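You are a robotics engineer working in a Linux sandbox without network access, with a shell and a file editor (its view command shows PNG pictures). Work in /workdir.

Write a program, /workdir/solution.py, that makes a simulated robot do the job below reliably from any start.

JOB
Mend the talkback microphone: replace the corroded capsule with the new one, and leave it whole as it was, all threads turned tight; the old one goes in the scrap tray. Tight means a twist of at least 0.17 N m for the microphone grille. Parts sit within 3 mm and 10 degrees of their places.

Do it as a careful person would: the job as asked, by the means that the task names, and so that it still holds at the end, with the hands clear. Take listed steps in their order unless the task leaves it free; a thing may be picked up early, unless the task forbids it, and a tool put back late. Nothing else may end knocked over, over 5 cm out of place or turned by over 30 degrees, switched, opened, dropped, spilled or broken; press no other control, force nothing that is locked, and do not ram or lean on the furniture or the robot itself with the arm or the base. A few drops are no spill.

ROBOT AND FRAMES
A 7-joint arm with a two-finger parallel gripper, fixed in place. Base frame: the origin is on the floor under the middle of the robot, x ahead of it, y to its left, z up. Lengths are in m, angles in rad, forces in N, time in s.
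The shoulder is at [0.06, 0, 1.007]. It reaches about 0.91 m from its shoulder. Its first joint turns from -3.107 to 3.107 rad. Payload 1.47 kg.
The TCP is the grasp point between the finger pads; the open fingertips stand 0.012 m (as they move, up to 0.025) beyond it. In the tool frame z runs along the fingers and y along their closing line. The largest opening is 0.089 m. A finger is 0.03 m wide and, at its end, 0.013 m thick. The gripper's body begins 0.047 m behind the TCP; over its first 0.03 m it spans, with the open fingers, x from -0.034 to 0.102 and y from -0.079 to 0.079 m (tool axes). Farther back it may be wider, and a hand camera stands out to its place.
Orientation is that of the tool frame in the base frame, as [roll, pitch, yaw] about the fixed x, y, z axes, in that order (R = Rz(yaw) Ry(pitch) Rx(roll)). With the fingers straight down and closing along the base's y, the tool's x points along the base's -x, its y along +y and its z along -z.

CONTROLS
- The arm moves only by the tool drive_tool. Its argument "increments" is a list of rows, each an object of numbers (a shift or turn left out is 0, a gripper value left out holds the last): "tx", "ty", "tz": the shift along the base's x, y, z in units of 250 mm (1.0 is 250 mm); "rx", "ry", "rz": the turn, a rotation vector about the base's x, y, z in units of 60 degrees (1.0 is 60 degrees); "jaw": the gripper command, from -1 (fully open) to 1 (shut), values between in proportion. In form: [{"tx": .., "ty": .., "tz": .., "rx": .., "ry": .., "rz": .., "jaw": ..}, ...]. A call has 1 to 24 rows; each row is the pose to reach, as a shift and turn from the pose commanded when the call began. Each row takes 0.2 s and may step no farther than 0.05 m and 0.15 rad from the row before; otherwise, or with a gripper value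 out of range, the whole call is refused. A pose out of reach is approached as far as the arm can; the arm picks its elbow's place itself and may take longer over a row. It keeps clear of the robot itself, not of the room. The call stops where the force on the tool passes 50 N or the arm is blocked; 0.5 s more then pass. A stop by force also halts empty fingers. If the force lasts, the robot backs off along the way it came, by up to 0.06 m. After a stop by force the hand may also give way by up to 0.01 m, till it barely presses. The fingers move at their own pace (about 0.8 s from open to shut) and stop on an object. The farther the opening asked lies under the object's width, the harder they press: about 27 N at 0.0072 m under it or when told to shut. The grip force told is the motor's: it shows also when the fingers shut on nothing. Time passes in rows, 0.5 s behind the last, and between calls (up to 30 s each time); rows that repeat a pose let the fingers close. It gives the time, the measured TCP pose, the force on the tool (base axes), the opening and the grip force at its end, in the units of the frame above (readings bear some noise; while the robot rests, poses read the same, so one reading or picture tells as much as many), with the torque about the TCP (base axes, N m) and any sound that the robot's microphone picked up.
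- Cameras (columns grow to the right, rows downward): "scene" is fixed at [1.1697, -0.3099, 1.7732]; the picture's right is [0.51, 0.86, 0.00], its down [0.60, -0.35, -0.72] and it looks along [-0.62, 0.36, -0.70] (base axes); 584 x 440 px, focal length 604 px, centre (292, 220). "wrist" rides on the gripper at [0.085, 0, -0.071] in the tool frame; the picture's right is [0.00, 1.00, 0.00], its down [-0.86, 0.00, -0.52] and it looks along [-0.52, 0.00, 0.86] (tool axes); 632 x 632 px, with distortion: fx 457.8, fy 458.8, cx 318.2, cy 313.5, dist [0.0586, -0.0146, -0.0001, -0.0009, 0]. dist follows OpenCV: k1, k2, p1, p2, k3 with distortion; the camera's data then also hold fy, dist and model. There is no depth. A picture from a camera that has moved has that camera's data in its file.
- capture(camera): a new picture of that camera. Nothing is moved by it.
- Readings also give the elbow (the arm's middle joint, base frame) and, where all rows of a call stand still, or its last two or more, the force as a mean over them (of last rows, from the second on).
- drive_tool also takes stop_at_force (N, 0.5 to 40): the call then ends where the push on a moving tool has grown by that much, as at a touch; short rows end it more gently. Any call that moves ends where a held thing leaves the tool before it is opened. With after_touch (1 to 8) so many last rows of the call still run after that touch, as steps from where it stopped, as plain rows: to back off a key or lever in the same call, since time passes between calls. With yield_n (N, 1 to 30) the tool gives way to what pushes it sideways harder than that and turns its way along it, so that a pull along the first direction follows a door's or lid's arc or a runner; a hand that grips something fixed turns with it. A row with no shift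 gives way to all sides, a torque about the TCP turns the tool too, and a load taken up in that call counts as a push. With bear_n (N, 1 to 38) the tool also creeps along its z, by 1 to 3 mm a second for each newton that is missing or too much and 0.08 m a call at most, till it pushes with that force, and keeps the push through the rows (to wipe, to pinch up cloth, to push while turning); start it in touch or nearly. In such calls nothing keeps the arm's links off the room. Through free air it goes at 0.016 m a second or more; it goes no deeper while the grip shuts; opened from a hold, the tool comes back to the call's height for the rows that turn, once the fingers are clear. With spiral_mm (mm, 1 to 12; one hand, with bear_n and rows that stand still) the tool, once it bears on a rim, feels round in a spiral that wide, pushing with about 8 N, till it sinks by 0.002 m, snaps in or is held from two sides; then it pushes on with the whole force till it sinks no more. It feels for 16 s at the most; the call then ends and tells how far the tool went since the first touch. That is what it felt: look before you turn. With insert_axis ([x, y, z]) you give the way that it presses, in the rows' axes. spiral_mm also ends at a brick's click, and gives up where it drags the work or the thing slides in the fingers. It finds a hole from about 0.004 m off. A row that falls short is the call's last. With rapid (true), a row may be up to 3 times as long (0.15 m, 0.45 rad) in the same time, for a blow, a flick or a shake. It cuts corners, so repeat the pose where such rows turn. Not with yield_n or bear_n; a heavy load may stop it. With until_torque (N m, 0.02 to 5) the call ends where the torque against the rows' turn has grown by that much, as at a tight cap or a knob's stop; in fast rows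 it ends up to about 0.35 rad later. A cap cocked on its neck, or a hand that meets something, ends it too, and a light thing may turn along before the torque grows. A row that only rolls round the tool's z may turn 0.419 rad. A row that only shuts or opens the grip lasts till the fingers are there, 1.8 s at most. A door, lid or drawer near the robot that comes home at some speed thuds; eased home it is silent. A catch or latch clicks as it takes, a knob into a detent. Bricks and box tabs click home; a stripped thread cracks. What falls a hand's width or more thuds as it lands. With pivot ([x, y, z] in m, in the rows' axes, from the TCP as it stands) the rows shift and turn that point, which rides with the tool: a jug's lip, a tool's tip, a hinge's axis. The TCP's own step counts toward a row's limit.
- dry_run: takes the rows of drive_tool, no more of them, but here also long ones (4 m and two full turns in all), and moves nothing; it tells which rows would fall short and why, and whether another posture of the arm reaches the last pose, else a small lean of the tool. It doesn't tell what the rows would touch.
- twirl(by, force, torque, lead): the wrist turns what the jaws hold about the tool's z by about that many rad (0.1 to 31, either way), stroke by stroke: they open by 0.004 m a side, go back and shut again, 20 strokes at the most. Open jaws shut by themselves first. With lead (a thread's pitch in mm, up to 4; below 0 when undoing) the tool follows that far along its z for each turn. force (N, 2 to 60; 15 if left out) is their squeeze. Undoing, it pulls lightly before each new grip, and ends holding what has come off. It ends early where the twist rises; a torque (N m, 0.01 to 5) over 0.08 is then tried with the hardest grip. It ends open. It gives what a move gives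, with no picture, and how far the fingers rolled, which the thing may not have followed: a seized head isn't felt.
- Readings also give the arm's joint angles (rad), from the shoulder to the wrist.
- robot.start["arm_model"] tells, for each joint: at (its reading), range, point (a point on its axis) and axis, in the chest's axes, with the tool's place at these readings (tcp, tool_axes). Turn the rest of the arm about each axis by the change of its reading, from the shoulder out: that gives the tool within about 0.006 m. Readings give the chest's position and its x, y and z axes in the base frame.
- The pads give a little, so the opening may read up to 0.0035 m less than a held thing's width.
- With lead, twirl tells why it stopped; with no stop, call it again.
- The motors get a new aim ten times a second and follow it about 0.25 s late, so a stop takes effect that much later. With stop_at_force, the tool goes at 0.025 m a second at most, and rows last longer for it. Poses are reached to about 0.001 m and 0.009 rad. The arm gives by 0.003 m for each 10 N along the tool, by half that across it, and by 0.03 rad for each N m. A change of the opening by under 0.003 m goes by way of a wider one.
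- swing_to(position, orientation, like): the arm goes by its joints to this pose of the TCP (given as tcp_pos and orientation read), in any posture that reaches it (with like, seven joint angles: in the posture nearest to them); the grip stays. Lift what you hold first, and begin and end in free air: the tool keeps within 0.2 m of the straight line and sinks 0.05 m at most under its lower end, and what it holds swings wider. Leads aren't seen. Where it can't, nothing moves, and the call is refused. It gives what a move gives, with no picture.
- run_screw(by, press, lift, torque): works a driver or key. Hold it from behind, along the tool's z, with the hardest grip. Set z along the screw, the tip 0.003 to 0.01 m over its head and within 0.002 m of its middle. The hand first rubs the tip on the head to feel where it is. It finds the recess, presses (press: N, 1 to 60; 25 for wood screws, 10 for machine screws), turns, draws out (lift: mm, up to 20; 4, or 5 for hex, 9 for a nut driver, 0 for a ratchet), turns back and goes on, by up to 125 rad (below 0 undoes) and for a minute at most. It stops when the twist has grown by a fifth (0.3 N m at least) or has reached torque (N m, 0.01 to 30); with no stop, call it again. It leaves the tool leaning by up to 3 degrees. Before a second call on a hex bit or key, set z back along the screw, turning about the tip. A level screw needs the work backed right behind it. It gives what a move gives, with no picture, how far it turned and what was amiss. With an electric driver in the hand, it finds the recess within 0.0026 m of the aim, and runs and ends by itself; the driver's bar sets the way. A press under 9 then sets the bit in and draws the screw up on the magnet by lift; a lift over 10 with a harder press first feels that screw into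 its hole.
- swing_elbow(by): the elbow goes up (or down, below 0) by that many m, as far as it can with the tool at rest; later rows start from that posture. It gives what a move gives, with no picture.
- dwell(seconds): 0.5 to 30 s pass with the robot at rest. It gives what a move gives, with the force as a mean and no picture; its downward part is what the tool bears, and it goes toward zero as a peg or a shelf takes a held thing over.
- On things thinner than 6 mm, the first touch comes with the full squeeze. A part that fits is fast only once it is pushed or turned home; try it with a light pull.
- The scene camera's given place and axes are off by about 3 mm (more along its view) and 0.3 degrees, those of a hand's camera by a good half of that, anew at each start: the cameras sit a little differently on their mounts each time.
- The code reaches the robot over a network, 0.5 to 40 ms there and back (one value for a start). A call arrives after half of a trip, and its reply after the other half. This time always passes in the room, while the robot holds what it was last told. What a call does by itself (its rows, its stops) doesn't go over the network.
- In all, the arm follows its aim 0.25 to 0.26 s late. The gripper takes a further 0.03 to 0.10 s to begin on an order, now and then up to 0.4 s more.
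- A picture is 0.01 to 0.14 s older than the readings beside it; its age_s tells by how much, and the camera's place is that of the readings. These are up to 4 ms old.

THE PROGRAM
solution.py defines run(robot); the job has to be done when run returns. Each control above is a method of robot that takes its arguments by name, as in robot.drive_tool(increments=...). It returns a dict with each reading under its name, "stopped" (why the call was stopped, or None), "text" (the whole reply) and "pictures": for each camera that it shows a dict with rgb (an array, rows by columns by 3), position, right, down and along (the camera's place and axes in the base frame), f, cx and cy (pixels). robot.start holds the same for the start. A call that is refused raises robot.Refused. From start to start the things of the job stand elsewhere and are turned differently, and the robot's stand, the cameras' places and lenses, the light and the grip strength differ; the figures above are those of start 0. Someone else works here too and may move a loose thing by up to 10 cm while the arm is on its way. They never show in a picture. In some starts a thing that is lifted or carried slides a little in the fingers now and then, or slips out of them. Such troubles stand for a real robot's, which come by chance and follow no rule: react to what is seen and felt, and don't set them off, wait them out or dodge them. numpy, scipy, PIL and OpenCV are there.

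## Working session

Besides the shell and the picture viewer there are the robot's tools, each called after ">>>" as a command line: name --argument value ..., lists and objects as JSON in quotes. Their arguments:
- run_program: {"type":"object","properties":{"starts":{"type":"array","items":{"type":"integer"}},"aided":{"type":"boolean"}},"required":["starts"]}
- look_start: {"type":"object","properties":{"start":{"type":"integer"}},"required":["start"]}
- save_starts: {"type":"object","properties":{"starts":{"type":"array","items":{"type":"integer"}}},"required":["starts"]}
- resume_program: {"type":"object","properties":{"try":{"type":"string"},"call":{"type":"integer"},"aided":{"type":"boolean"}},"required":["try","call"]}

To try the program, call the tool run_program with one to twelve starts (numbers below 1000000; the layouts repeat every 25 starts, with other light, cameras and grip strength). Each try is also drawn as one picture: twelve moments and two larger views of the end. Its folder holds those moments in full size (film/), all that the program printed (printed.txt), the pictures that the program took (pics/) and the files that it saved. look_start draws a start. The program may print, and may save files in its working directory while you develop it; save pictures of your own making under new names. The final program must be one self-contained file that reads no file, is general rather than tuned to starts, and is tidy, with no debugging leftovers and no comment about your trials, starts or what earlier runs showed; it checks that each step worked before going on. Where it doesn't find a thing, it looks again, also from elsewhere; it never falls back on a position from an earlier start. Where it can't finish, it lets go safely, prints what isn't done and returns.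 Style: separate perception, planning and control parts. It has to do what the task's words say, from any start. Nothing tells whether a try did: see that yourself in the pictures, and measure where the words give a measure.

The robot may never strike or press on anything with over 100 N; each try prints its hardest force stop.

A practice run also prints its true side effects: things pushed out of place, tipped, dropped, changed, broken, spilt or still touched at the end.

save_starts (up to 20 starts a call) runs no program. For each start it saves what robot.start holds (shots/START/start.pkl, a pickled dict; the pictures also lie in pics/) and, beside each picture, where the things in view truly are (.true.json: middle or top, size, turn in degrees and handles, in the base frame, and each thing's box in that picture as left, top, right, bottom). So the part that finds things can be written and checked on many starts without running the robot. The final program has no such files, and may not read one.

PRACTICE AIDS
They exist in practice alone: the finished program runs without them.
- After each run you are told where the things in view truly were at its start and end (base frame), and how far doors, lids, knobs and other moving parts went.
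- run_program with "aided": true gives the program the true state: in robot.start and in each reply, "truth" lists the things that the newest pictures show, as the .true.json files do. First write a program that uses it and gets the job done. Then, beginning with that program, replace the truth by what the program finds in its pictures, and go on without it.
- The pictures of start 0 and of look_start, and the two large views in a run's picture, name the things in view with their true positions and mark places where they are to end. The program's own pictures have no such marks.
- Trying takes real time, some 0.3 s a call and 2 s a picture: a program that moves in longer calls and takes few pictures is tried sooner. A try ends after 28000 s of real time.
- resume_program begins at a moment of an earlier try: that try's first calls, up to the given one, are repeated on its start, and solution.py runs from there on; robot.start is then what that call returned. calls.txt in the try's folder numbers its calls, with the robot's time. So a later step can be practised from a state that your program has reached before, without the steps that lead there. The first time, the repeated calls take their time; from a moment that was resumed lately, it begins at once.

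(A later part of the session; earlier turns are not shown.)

>>> run_program --starts '[72024,83150,94276,105402,116528,127654,138780,149906,161032,172162,183291,194418]'

```text
start 72024: the program ran to its end; ended at 371 s after 269 calls; force stops 0; side effects: none; picture: runs/052_start72024/film.png
truly, at the start (base frame, m): talkback microphone middle [0.505, 0.277, 0.812], turned -76.0 degrees; new capsule middle [0.424, 0.42, 0.786], turned -56.0 degrees; microphone grille middle [0.505, 0.277, 0.884], turned -76.0 degrees; talk scrap top [0.481, 0.122, 0.764], turned -113.0 degrees; scrap tray middle [0.481, 0.122, 0.773], turned -113.0 degrees
truly, at the end (base frame, m): talkback microphone middle [0.505, 0.277, 0.812], turned -76.0 degrees; microphone grille middle [0.505, 0.277, 0.884], turned -76.0 degrees; corroded capsule middle [0.484, 0.125, 0.784], turned -99.0 degrees; talk scrap top [0.482, 0.123, 0.764], turned -113.0 degrees; scrap tray middle [0.482, 0.123, 0.773], turned -113.0 degrees; white capsule block middle [0.424, 0.42, 0.767], turned -76.0 degrees; tester key middle [0.788, 0.315, 0.782], slid to -0.0 (shut 0.0, open 0.002); duster middle [0.762, 0.142, 0.76]; battery tester middle [0.8, 0.34, 0.775], turned 0.0 degrees; charger switch middle [0.778, 0.528, 0.789], turned to -12.0 degrees (shut -12.0, open 12.0)
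truly, parts that move: spring contact slides from 0 (shut) to 3 (open) mm: -0 at the start, -0 to -0 on the way, -0 at the end; tester key slides from 0 (shut) to 2 (open) mm: -0 at the start, -0 to -0 on the way, -0 at the end; charger switch turns from -12 (shut) to 12 (open) degrees: -12 at the start, -12 to -12 on the way, -12 at the end
Done; the grille is tight at 0.24 N m.

start 83150: the program ran to its end; ended at 362 s after 251 calls; force stops 0; side effects: none; picture: runs/052_start83150/film.png
truly, at the start (base frame, m): talkback microphone middle [0.57, 0.253, 0.812], turned -106.0 degrees; new capsule middle [0.547, 0.399, 0.786], turned -32.0 degrees; microphone grille middle [0.57, 0.253, 0.884], turned -106.0 degrees; talk scrap top [0.53, 0.109, 0.764], turned -88.0 degrees; scrap tray middle [0.53, 0.109, 0.773], turned -88.0 degrees
truly, at the end (base frame, m): talkback microphone middle [0.57, 0.254, 0.812], turned -106.0 degrees; microphone grille middle [0.57, 0.254, 0.884], turned -107.0 degrees; corroded capsule middle [0.533, 0.113, 0.784], turned -96.0 degrees; talk scrap top [0.53, 0.109, 0.764], turned -88.0 degrees; white capsule block middle [0.547, 0.399, 0.767], turned -52.0 degrees; scrap tray middle [0.53, 0.109, 0.773], turned -88.0 degrees; tester key middle [0.838, 0.315, 0.782], slid to -0.0 (shut 0.0, open 0.002); duster middle [0.812, 0.142, 0.76]; battery tester middle [0.85, 0.34, 0.775], turned 0.0 degrees; charger switch middle [0.828, 0.528, 0.789], turned to -12.0 degrees (shut -12.0, open 12.0)
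truly, parts that move: tester key slides from 0 (shut) to 2 (open) mm: -0 at the start, -0 to -0 on the way, -0 at the end; charger switch turns from -12 (shut) to 12 (open) degrees: -12 at the start, -12 to -12 on the way, -12 at the end; spring contact slides from 0 (shut) to 3 (open) mm: -0 at the start, -0 to -0 on the way, -0 at the end
Done; the grille is tight at 0.28 N m.

start 94276: the program ran to its end; ended at 366 s after 250 calls; force stops 0; side effects: none; picture: runs/052_start94276/film.png
truly, at the start (base frame, m): talkback microphone middle [0.622, 0.204, 0.812], turned -122.0 degrees; new capsule middle [0.636, 0.364, 0.786], turned -101.0 degrees; microphone grille middle [0.622, 0.204, 0.884], turned -122.0 degrees; talk scrap top [0.613, 0.032, 0.764], turned -93.0 degrees; white capsule block middle [0.636, 0.364, 0.767], turned -121.0 degrees; scrap tray middle [0.613, 0.032, 0.773], turned -93.0 degrees
truly, at the end (base frame, m): talkback microphone middle [0.622, 0.204, 0.812], turned -122.0 degrees; microphone grille middle [0.622, 0.204, 0.884], turned -122.0 degrees; corroded capsule middle [0.615, 0.035, 0.784], turned -132.0 degrees; talk scrap top [0.613, 0.032, 0.764], turned -93.0 degrees; white capsule block middle [0.635, 0.364, 0.767], turned -121.0 degrees; scrap tray middle [0.613, 0.032, 0.773], turned -93.0 degrees; tester key middle [0.938, 0.265, 0.782], slid to -0.0 (shut 0.0, open 0.002); duster middle [0.912, 0.092, 0.76]; battery tester middle [0.95, 0.29, 0.775], turned 0.0 degrees
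truly, parts that move: tester key slides from 0 (shut) to 2 (open) mm: -0 at the start, -0 to -0 on the way, -0 at the end; charger switch turns from -12 (shut) to 12 (open) degrees: -12 at the start, -12 to -12 on the way, -12 at the end
Done; the grille is tight at 0.26 N m.

start 105402: the program ran to its end; ended at 358 s after 236 calls; force stops 0; side effects: none; picture: runs/052_start105402/film.png
truly, at the start (base frame, m): talkback microphone middle [0.317, 0.573, 0.812], turned -42.0 degrees; new capsule middle [0.182, 0.634, 0.786], turned -38.0 degrees; microphone grille middle [0.317, 0.573, 0.884], turned -42.0 degrees; talk scrap top [0.382, 0.442, 0.764], turned -56.0 degrees; white capsule block middle [0.182, 0.634, 0.767], turned -58.0 degrees
truly, at the end (base frame, m): talkback microphone middle [0.317, 0.573, 0.812], turned -43.0 degrees; microphone grille middle [0.317, 0.573, 0.884], turned -41.0 degrees; corroded capsule middle [0.382, 0.447, 0.784], turned -49.0 degrees; talk scrap top [0.382, 0.442, 0.764], turned -56.0 degrees; scrap tray middle [0.382, 0.442, 0.773], turned -56.0 degrees; white capsule block middle [0.182, 0.634, 0.767], turned -58.0 degrees; tester key middle [0.476, 0.78, 0.782], slid to -0.0 (shut 0.0, open 0.002); battery tester middle [0.467, 0.806, 0.775], turned 45.0 degrees; duster middle [0.58, 0.639, 0.76]
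truly, parts that move: tester key slides from 0 (shut) to 2 (open) mm: -0 at the start, -0 to -0 on the way, -0 at the end; charger switch turns from -12 (shut) to 12 (open) degrees: -12 at the start, -12 to -12 on the way, -12 at the end; spring contact slides from 0 (shut) to 3 (open) mm: -0 at the start, -0 to -0 on the way, -0 at the end
Done; the grille is tight at 0.25 N m.

start 116528: the program ran to its end; ended at 352 s after 237 calls; force stops 0; side effects: none; picture: runs/052_start116528/film.png
truly, at the start (base frame, m): talkback microphone middle [0.592, 0.208, 0.812], turned -102.0 degrees; new capsule middle [0.582, 0.335, 0.786], turned -73.0 degrees; microphone grille middle [0.592, 0.208, 0.884], turned -102.0 degrees; talk scrap top [0.608, 0.047, 0.764], turned -90.0 degrees; scrap tray middle [0.608, 0.047, 0.773], turned -90.0 degrees
truly, at the end (base frame, m): talkback microphone middle [0.593, 0.209, 0.812], turned -102.0 degrees; microphone grille middle [0.593, 0.209, 0.884], turned -108.0 degrees; corroded capsule middle [0.61, 0.05, 0.784], turned -124.0 degrees; talk scrap top [0.608, 0.047, 0.764], turned -90.0 degrees; white capsule block middle [0.582, 0.335, 0.767], turned -93.0 degrees; scrap tray middle [0.608, 0.047, 0.773], turned -90.0 degrees; duster middle [0.862, 0.092, 0.76]; battery tester middle [0.9, 0.29, 0.775], turned 0.0 degrees
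truly, parts that move: tester key slides from 0 (shut) to 2 (open) mm: -0 at the start, -0 to -0 on the way, -0 at the end; spring contact slides from 0 (shut) to 3 (open) mm: -0 at the start, -0 to -0 on the way, -0 at the end; charger switch turns from -12 (shut) to 12 (open) degrees: -12 at the start, -12 to -12 on the way, -12 at the end
Done; the grille is tight at 0.26 N m.

start 127654: the program ran to its end; ended at 377 s after 257 calls; force stops 0; side effects: none; picture: runs/052_start127654/film.png
truly, at the start (base frame, m): talkback microphone middle [0.703, 0.213, 0.812], turned -63.0 degrees; new capsule middle [0.725, 0.385, 0.786], turned -53.0 degrees; microphone grille middle [0.703, 0.213, 0.884], turned -63.0 degrees; talk scrap top [0.689, 0.035, 0.764], turned -105.0 degrees; white capsule block middle [0.725, 0.385, 0.767], turned -73.0 degrees
truly, at the end (base frame, m): talkback microphone middle [0.704, 0.213, 0.812], turned -63.0 degrees; microphone grille middle [0.704, 0.213, 0.884], turned -65.0 degrees; corroded capsule middle [0.691, 0.037, 0.784], turned -112.0 degrees; talk scrap top [0.69, 0.036, 0.764], turned -105.0 degrees; white capsule block middle [0.725, 0.385, 0.767], turned -73.0 degrees; scrap tray middle [0.69, 0.036, 0.773], turned -105.0 degrees; tester key middle [0.988, 0.265, 0.782], slid to -0.0 (shut 0.0, open 0.002); duster middle [0.962, 0.092, 0.76]; battery tester middle [1.0, 0.29, 0.775], turned 0.0 degrees; charger switch middle [0.978, 0.478, 0.789], turned to -12.0 degrees (shut -12.0, open 12.0)
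truly, parts that move: tester key slides from 0 (shut) to 2 (open) mm: -0 at the start, -0 to -0 on the way, -0 at the end; charger switch turns from -12 (shut) to 12 (open) degrees: -12 at the start, -12 to -12 on the way, -12 at the end; spring contact slides from 0 (shut) to 3 (open) mm: -0 at the start, -0 to -0 on the way, -0 at the end
Done; the grille is tight at 0.29 N m.

start 138780: the program ran to its end; ended at 365 s after 254 calls; force stops 0; side effects: none; picture: runs/052_start138780/film.png
truly, at the start (base frame, m): talkback microphone middle [0.567, 0.272, 0.812], turned -88.0 degrees; new capsule middle [0.417, 0.345, 0.786], turned -92.0 degrees; microphone grille middle [0.567, 0.272, 0.884], turned -88.0 degrees; talk scrap top [0.463, 0.126, 0.764], turned -67.0 degrees; white capsule block middle [0.417, 0.345, 0.767], turned -112.0 degrees; scrap tray middle [0.463, 0.126, 0.773], turned -67.0 degrees
truly, at the end (base frame, m): talkback microphone middle [0.567, 0.272, 0.812], turned -88.0 degrees; microphone grille middle [0.567, 0.272, 0.884], turned -95.0 degrees; corroded capsule middle [0.466, 0.129, 0.784], turned -98.0 degrees; talk scrap top [0.464, 0.126, 0.764], turned -67.0 degrees; white capsule block middle [0.417, 0.345, 0.767], turned -112.0 degrees; scrap tray middle [0.464, 0.126, 0.773], turned -67.0 degrees; tester key middle [0.788, 0.315, 0.782], slid to -0.0 (shut 0.0, open 0.002); battery tester middle [0.8, 0.34, 0.775], turned 0.0 degrees; duster middle [0.762, 0.142, 0.76]; charger switch middle [0.778, 0.528, 0.789], turned to -12.0 degrees (shut -12.0, open 12.0)
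truly, parts that move: tester key slides from 0 (shut) to 2 (open) mm: -0 at the start, -0 to -0 on the way, -0 at the end; spring contact slides from 0 (shut) to 3 (open) mm: -0 at the start, -0 to -0 on the way, -0 at the end; charger switch turns from -12 (shut) to 12 (open) degrees: -12 at the start, -12 to -12 on the way, -12 at the end
Done; the grille is tight at 0.26 N m.

start 149906: the program ran to its end; ended at 403 s after 286 calls; force stops 0; side effects: none; picture: runs/052_start149906/film.png
truly, at the start (base frame, m): talkback microphone middle [0.554, 0.234, 0.812], turned -92.0 degrees; new capsule middle [0.585, 0.424, 0.786], turned -86.0 degrees; microphone grille middle [0.554, 0.234, 0.884], turned -92.0 degrees; talk scrap top [0.515, 0.093, 0.764], turned -89.0 degrees; scrap tray middle [0.515, 0.093, 0.773], turned -89.0 degrees
truly, at the end (base frame, m): talkback microphone middle [0.554, 0.234, 0.812], turned -92.0 degrees; microphone grille middle [0.554, 0.234, 0.884], turned -101.0 degrees; corroded capsule middle [0.516, 0.097, 0.784], turned -112.0 degrees; talk scrap top [0.515, 0.093, 0.764], turned -89.0 degrees; scrap tray middle [0.515, 0.093, 0.773], turned -89.0 degrees; white capsule block middle [0.585, 0.424, 0.767], turned -106.0 degrees; duster middle [0.812, 0.142, 0.76]; tester key middle [0.838, 0.315, 0.782], slid to -0.0 (shut 0.0, open 0.002); battery tester middle [0.85, 0.34, 0.775], turned 0.0 degrees; charger switch middle [0.828, 0.528, 0.789], turned to -12.0 degrees (shut -12.0, open 12.0)
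truly, parts that move: tester key slides from 0 (shut) to 2 (open) mm: -0 at the start, -0 to -0 on the way, -0 at the end; charger switch turns from -12 (shut) to 12 (open) degrees: -12 at the start, -12 to -12 on the way, -12 at the end; spring contact slides from 0 (shut) to 3 (open) mm: -0 at the start, -0 to -0 on the way, -0 at the end
Done; the grille is tight at 0.26 N m.

start 161032: the program ran to its end; ended at 475 s after 298 calls; force stops 0; side effects: none; picture: runs/052_start161032/film.png
truly, at the start (base frame, m): talkback microphone middle [0.626, 0.175, 0.812], turned -103.0 degrees; new capsule middle [0.625, 0.313, 0.786], turned -59.0 degrees; microphone grille middle [0.626, 0.175, 0.884], turned -103.0 degrees; talk scrap top [0.556, 0.0, 0.764], turned -98.0 degrees; scrap tray middle [0.556, 0.0, 0.773], turned -98.0 degrees
truly, at the end (base frame, m): talkback microphone middle [0.626, 0.175, 0.812], turned -103.0 degrees; microphone grille middle [0.626, 0.175, 0.884], turned -115.0 degrees; corroded capsule middle [0.559, 0.001, 0.784], turned -43.0 degrees; talk scrap top [0.556, 0.0, 0.764], turned -98.0 degrees; white capsule block middle [0.625, 0.313, 0.767], turned -79.0 degrees; scrap tray middle [0.556, 0.0, 0.773], turned -98.0 degrees; tester key middle [0.888, 0.215, 0.782], slid to -0.0 (shut 0.0, open 0.002); duster middle [0.862, 0.042, 0.76]; battery tester middle [0.9, 0.24, 0.775], turned 0.0 degrees
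truly, parts that move: tester key slides from 0 (shut) to 2 (open) mm: -0 at the start, -0 to -0 on the way, -0 at the end; charger switch turns from -12 (shut) to 12 (open) degrees: -12 at the start, -12 to -12 on the way, -12 at the end; spring contact slides from 0 (shut) to 3 (open) mm: -0 at the start, -0 to -0 on the way, -0 at the end
Trouble: the grille is not where it was
Done; the grille is tight at 0.26 N m.

start 172162: the program ran to its end; ended at 382 s after 276 calls; force stops 0; side effects: none; picture: runs/052_start172162/film.png
truly, at the start (base frame, m): talkback microphone middle [0.545, 0.153, 0.812], turned -72.0 degrees; new capsule middle [0.694, 0.26, 0.786], turned -70.0 degrees; microphone grille middle [0.545, 0.153, 0.884], turned -72.0 degrees; talk scrap top [0.53, -0.001, 0.764], turned -91.0 degrees; scrap tray middle [0.53, -0.001, 0.773], turned -91.0 degrees
truly, at the end (base frame, m): talkback microphone middle [0.545, 0.154, 0.812], turned -72.0 degrees; microphone grille middle [0.545, 0.154, 0.884], turned -75.0 degrees; corroded capsule middle [0.533, 0.003, 0.784], turned -82.0 degrees; talk scrap top [0.53, -0.001, 0.764], turned -91.0 degrees; scrap tray middle [0.53, -0.001, 0.773], turned -91.0 degrees; white capsule block middle [0.694, 0.26, 0.767], turned -90.0 degrees; tester key middle [0.888, 0.215, 0.782], slid to -0.0 (shut 0.0, open 0.002); duster middle [0.862, 0.042, 0.76]; battery tester middle [0.9, 0.24, 0.775], turned 0.0 degrees
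truly, parts that move: tester key slides from 0 (shut) to 2 (open) mm: -0 at the start, -0 to -0 on the way, -0 at the end
Done; the grille is tight at 0.27 N m.

start 183291: the program ran to its end; ended at 359 s after 246 calls; force stops 0; side effects: none; picture: runs/052_start183291/film.png
truly, at the start (base frame, m): talkback microphone middle [0.644, 0.171, 0.812], turned -79.0 degrees; new capsule middle [0.637, 0.311, 0.786], turned -81.0 degrees; microphone grille middle [0.644, 0.171, 0.884], turned -79.0 degrees; talk scrap top [0.653, 0.015, 0.764], turned -71.0 degrees
truly, at the end (base frame, m): talkback microphone middle [0.644, 0.172, 0.812], turned -79.0 degrees; microphone grille middle [0.644, 0.172, 0.884], turned -85.0 degrees; corroded capsule middle [0.656, 0.018, 0.784], turned -49.0 degrees; talk scrap top [0.654, 0.015, 0.764], turned -71.0 degrees; white capsule block middle [0.636, 0.311, 0.767], turned -101.0 degrees; scrap tray middle [0.654, 0.015, 0.773], turned -71.0 degrees; tester key middle [0.988, 0.215, 0.782], slid to -0.0 (shut 0.0, open 0.002); duster middle [0.962, 0.042, 0.76]; battery tester middle [1.0, 0.24, 0.775], turned 0.0 degrees
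truly, parts that move: tester key slides from 0 (shut) to 2 (open) mm: -0 at the start, -0 to -0 on the way, -0 at the end; charger switch turns from -12 (shut) to 12 (open) degrees: -12 at the start, -12 to -12 on the way, -12 at the end
Done; the grille is tight at 0.25 N m.

start 194418: the program ran to its end; ended at 457 s after 311 calls; force stops 0; side effects: none; picture: runs/052_start194418/film.png
truly, at the start (base frame, m): talkback microphone middle [0.641, -0.324, 0.812], turned -132.0 degrees; new capsule middle [0.822, -0.289, 0.786], turned -80.0 degrees; microphone grille middle [0.641, -0.324, 0.884], turned -132.0 degrees; talk scrap top [0.522, -0.437, 0.764], turned -130.0 degrees; scrap tray middle [0.522, -0.437, 0.773], turned -130.0 degrees
truly, at the end (base frame, m): talkback microphone middle [0.642, -0.324, 0.812], turned -132.0 degrees; microphone grille middle [0.642, -0.324, 0.884], turned -121.0 degrees; corroded capsule middle [0.525, -0.434, 0.784], turned -141.0 degrees; talk scrap top [0.522, -0.437, 0.764], turned -130.0 degrees; scrap tray middle [0.522, -0.437, 0.773], turned -130.0 degrees; white capsule block middle [0.822, -0.289, 0.767], turned -100.0 degrees; tester key middle [0.886, -0.511, 0.782], slid to -0.0 (shut 0.0, open 0.002); duster middle [0.745, -0.615, 0.76]; battery tester middle [0.912, -0.502, 0.775], turned -45.0 degrees; charger switch middle [1.029, -0.353, 0.789], turned to -12.0 degrees (shut -12.0, open 12.0)
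truly, parts that move: tester key slides from 0 (shut) to 2 (open) mm: -0 at the start, -0 to -0 on the way, -0 at the end; charger switch turns from -12 (shut) to 12 (open) degrees: -12 at the start, -12 to -12 on the way, -12 at the end; spring contact slides from 0 (shut) to 3 (open) mm: -0 at the start, -0 to -0 on the way, -0 at the end
Done; the grille is tight at 0.27 N m.
```

```bash
cd /workdir; ls runs/052_start161032/film | tr '\n' ' '; echo; python3 - <<'EOF'
import glob,cv2,numpy as np
tiles=[]
for d in sorted(glob.glob('runs/05[12]_start*')):
    f=sorted(glob.glob(d+'/pics/*_wrist.png'))[-1]
    im=cv2.resize(cv2.imread(f)[:440],(240,167),interpolation=cv2.INTER_AREA)
    cv2.putText(im,d.split('start')[1],(3,14),0,.45,(0,255,255),1)
    tiles.append(im)
cv2.imwrite('dev/ends.png',np.vstack([np.hstack(tiles[i:i+6]) for i in range(0,24,6)]))
EOF
md5sum solution.py runs/052_start194418/solution.py runs/051_start60008/solution.py; grep -n -i 'trial\|debug\|todo\|start [0-9]\|run [0-9]\|earlier\|open(\|pickle\|imwrite\|truth' solution.py; grep -n 'print(' solution.py; grep -h 'Done\|Trouble\|Not done' runs/05[12]_*/printed.txt | sort | uniq -c
```

```text
00_0s.png 01_25s.png 02_47s.png 03_72s.png 04_96s.png 05_123s.png 06_153s.png 07_196s.png 08_244s.png 09_307s.png 10_382s.png 11_475s.png 
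d15d6aa1b8c6e1d065b2c9b2b9ffcd88  solution.py
d15d6aa1b8c6e1d065b2c9b2b9ffcd88  runs/052_start194418/solution.py
d15d6aa1b8c6e1d065b2c9b2b9ffcd88  runs/051_start60008/solution.py
366:        trial = moved(amounts)
367:        return np.concatenate([((view.project(trial(edges.points)) - found) * edges.normals).sum(1)
1915:        print(f'Trouble: {trouble}')
1923:            print(f'Trouble: {more}')
1938:        print(f"Not done: {'; '.join(undone)}." if undone else f'Done; the grille is tight at {self.twist:.2f} N m.')
      1 Done; the grille is tight at 0.24 N m.
      4 Done; the grille is tight at 0.25 N m.
      9 Done; the grille is tight at 0.26 N m.
      7 Done; the grille is tight at 0.27 N m.
      1 Done; the grille is tight at 0.28 N m.
      1 Done; the grille is tight at 0.29 N m.
      1 Done; the grille is tight at 0.30 N m.
      2 Trouble: the grille is not where it was
```

View /workdir/dev/ends.png

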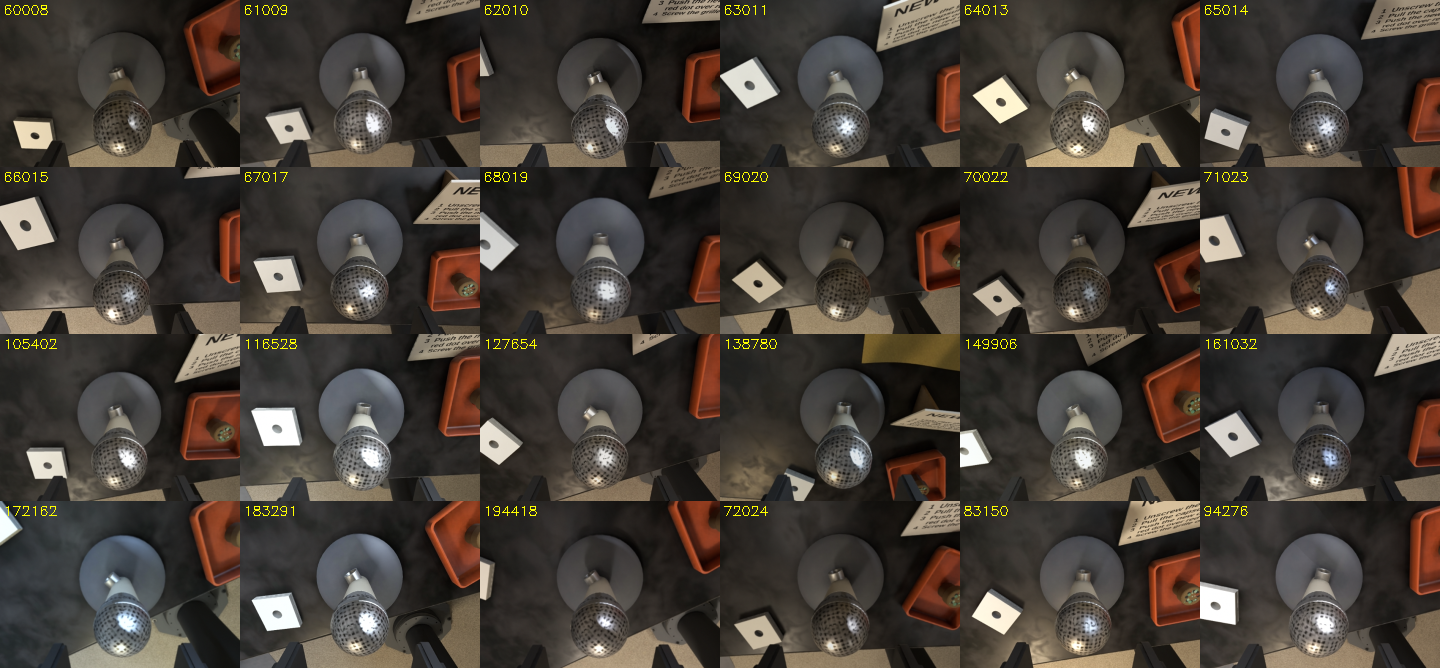

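View /workdir/runs/052_start161032/film.png

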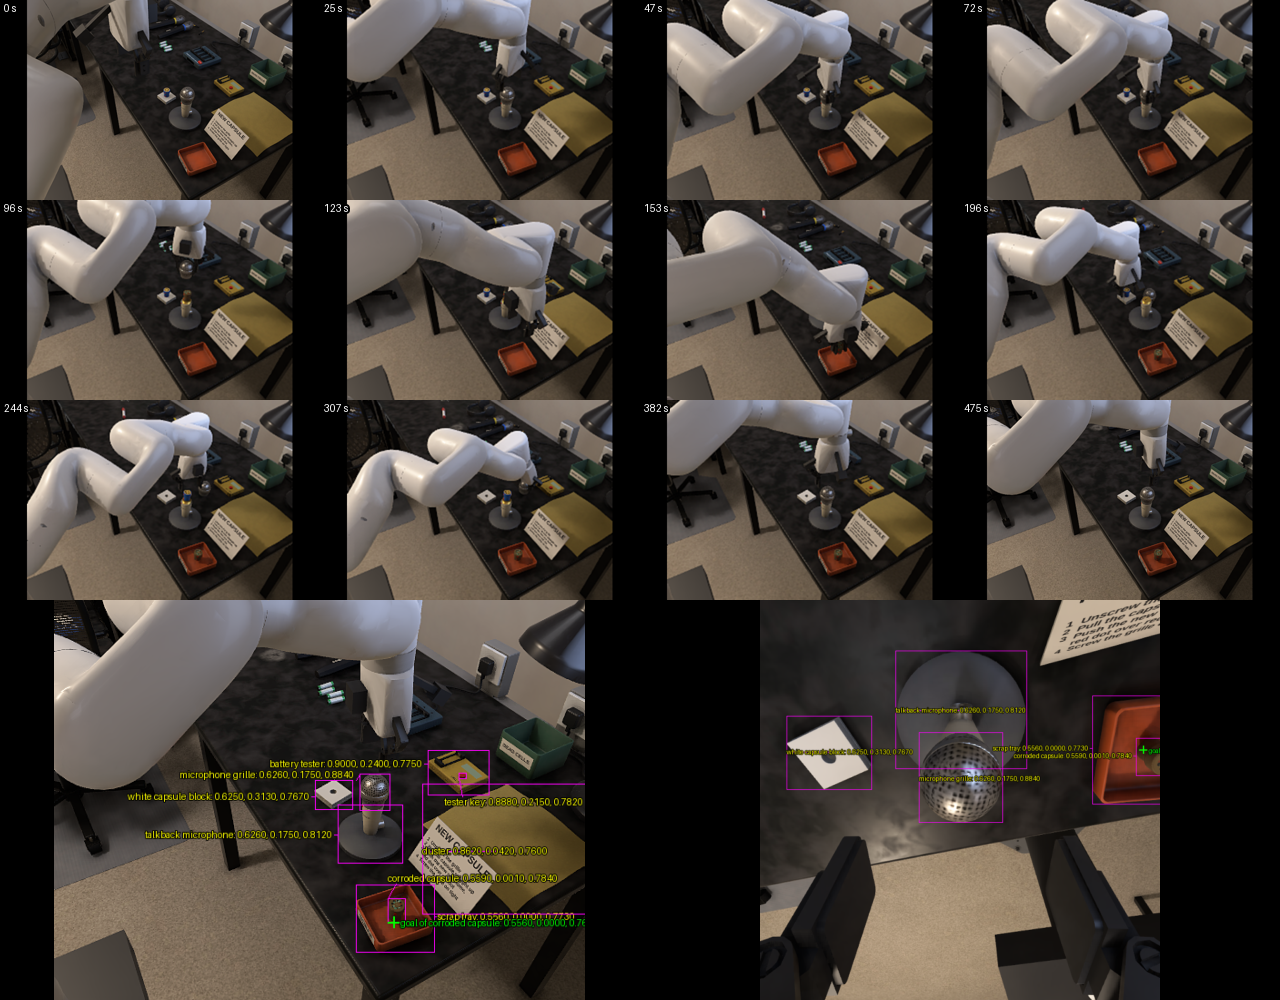

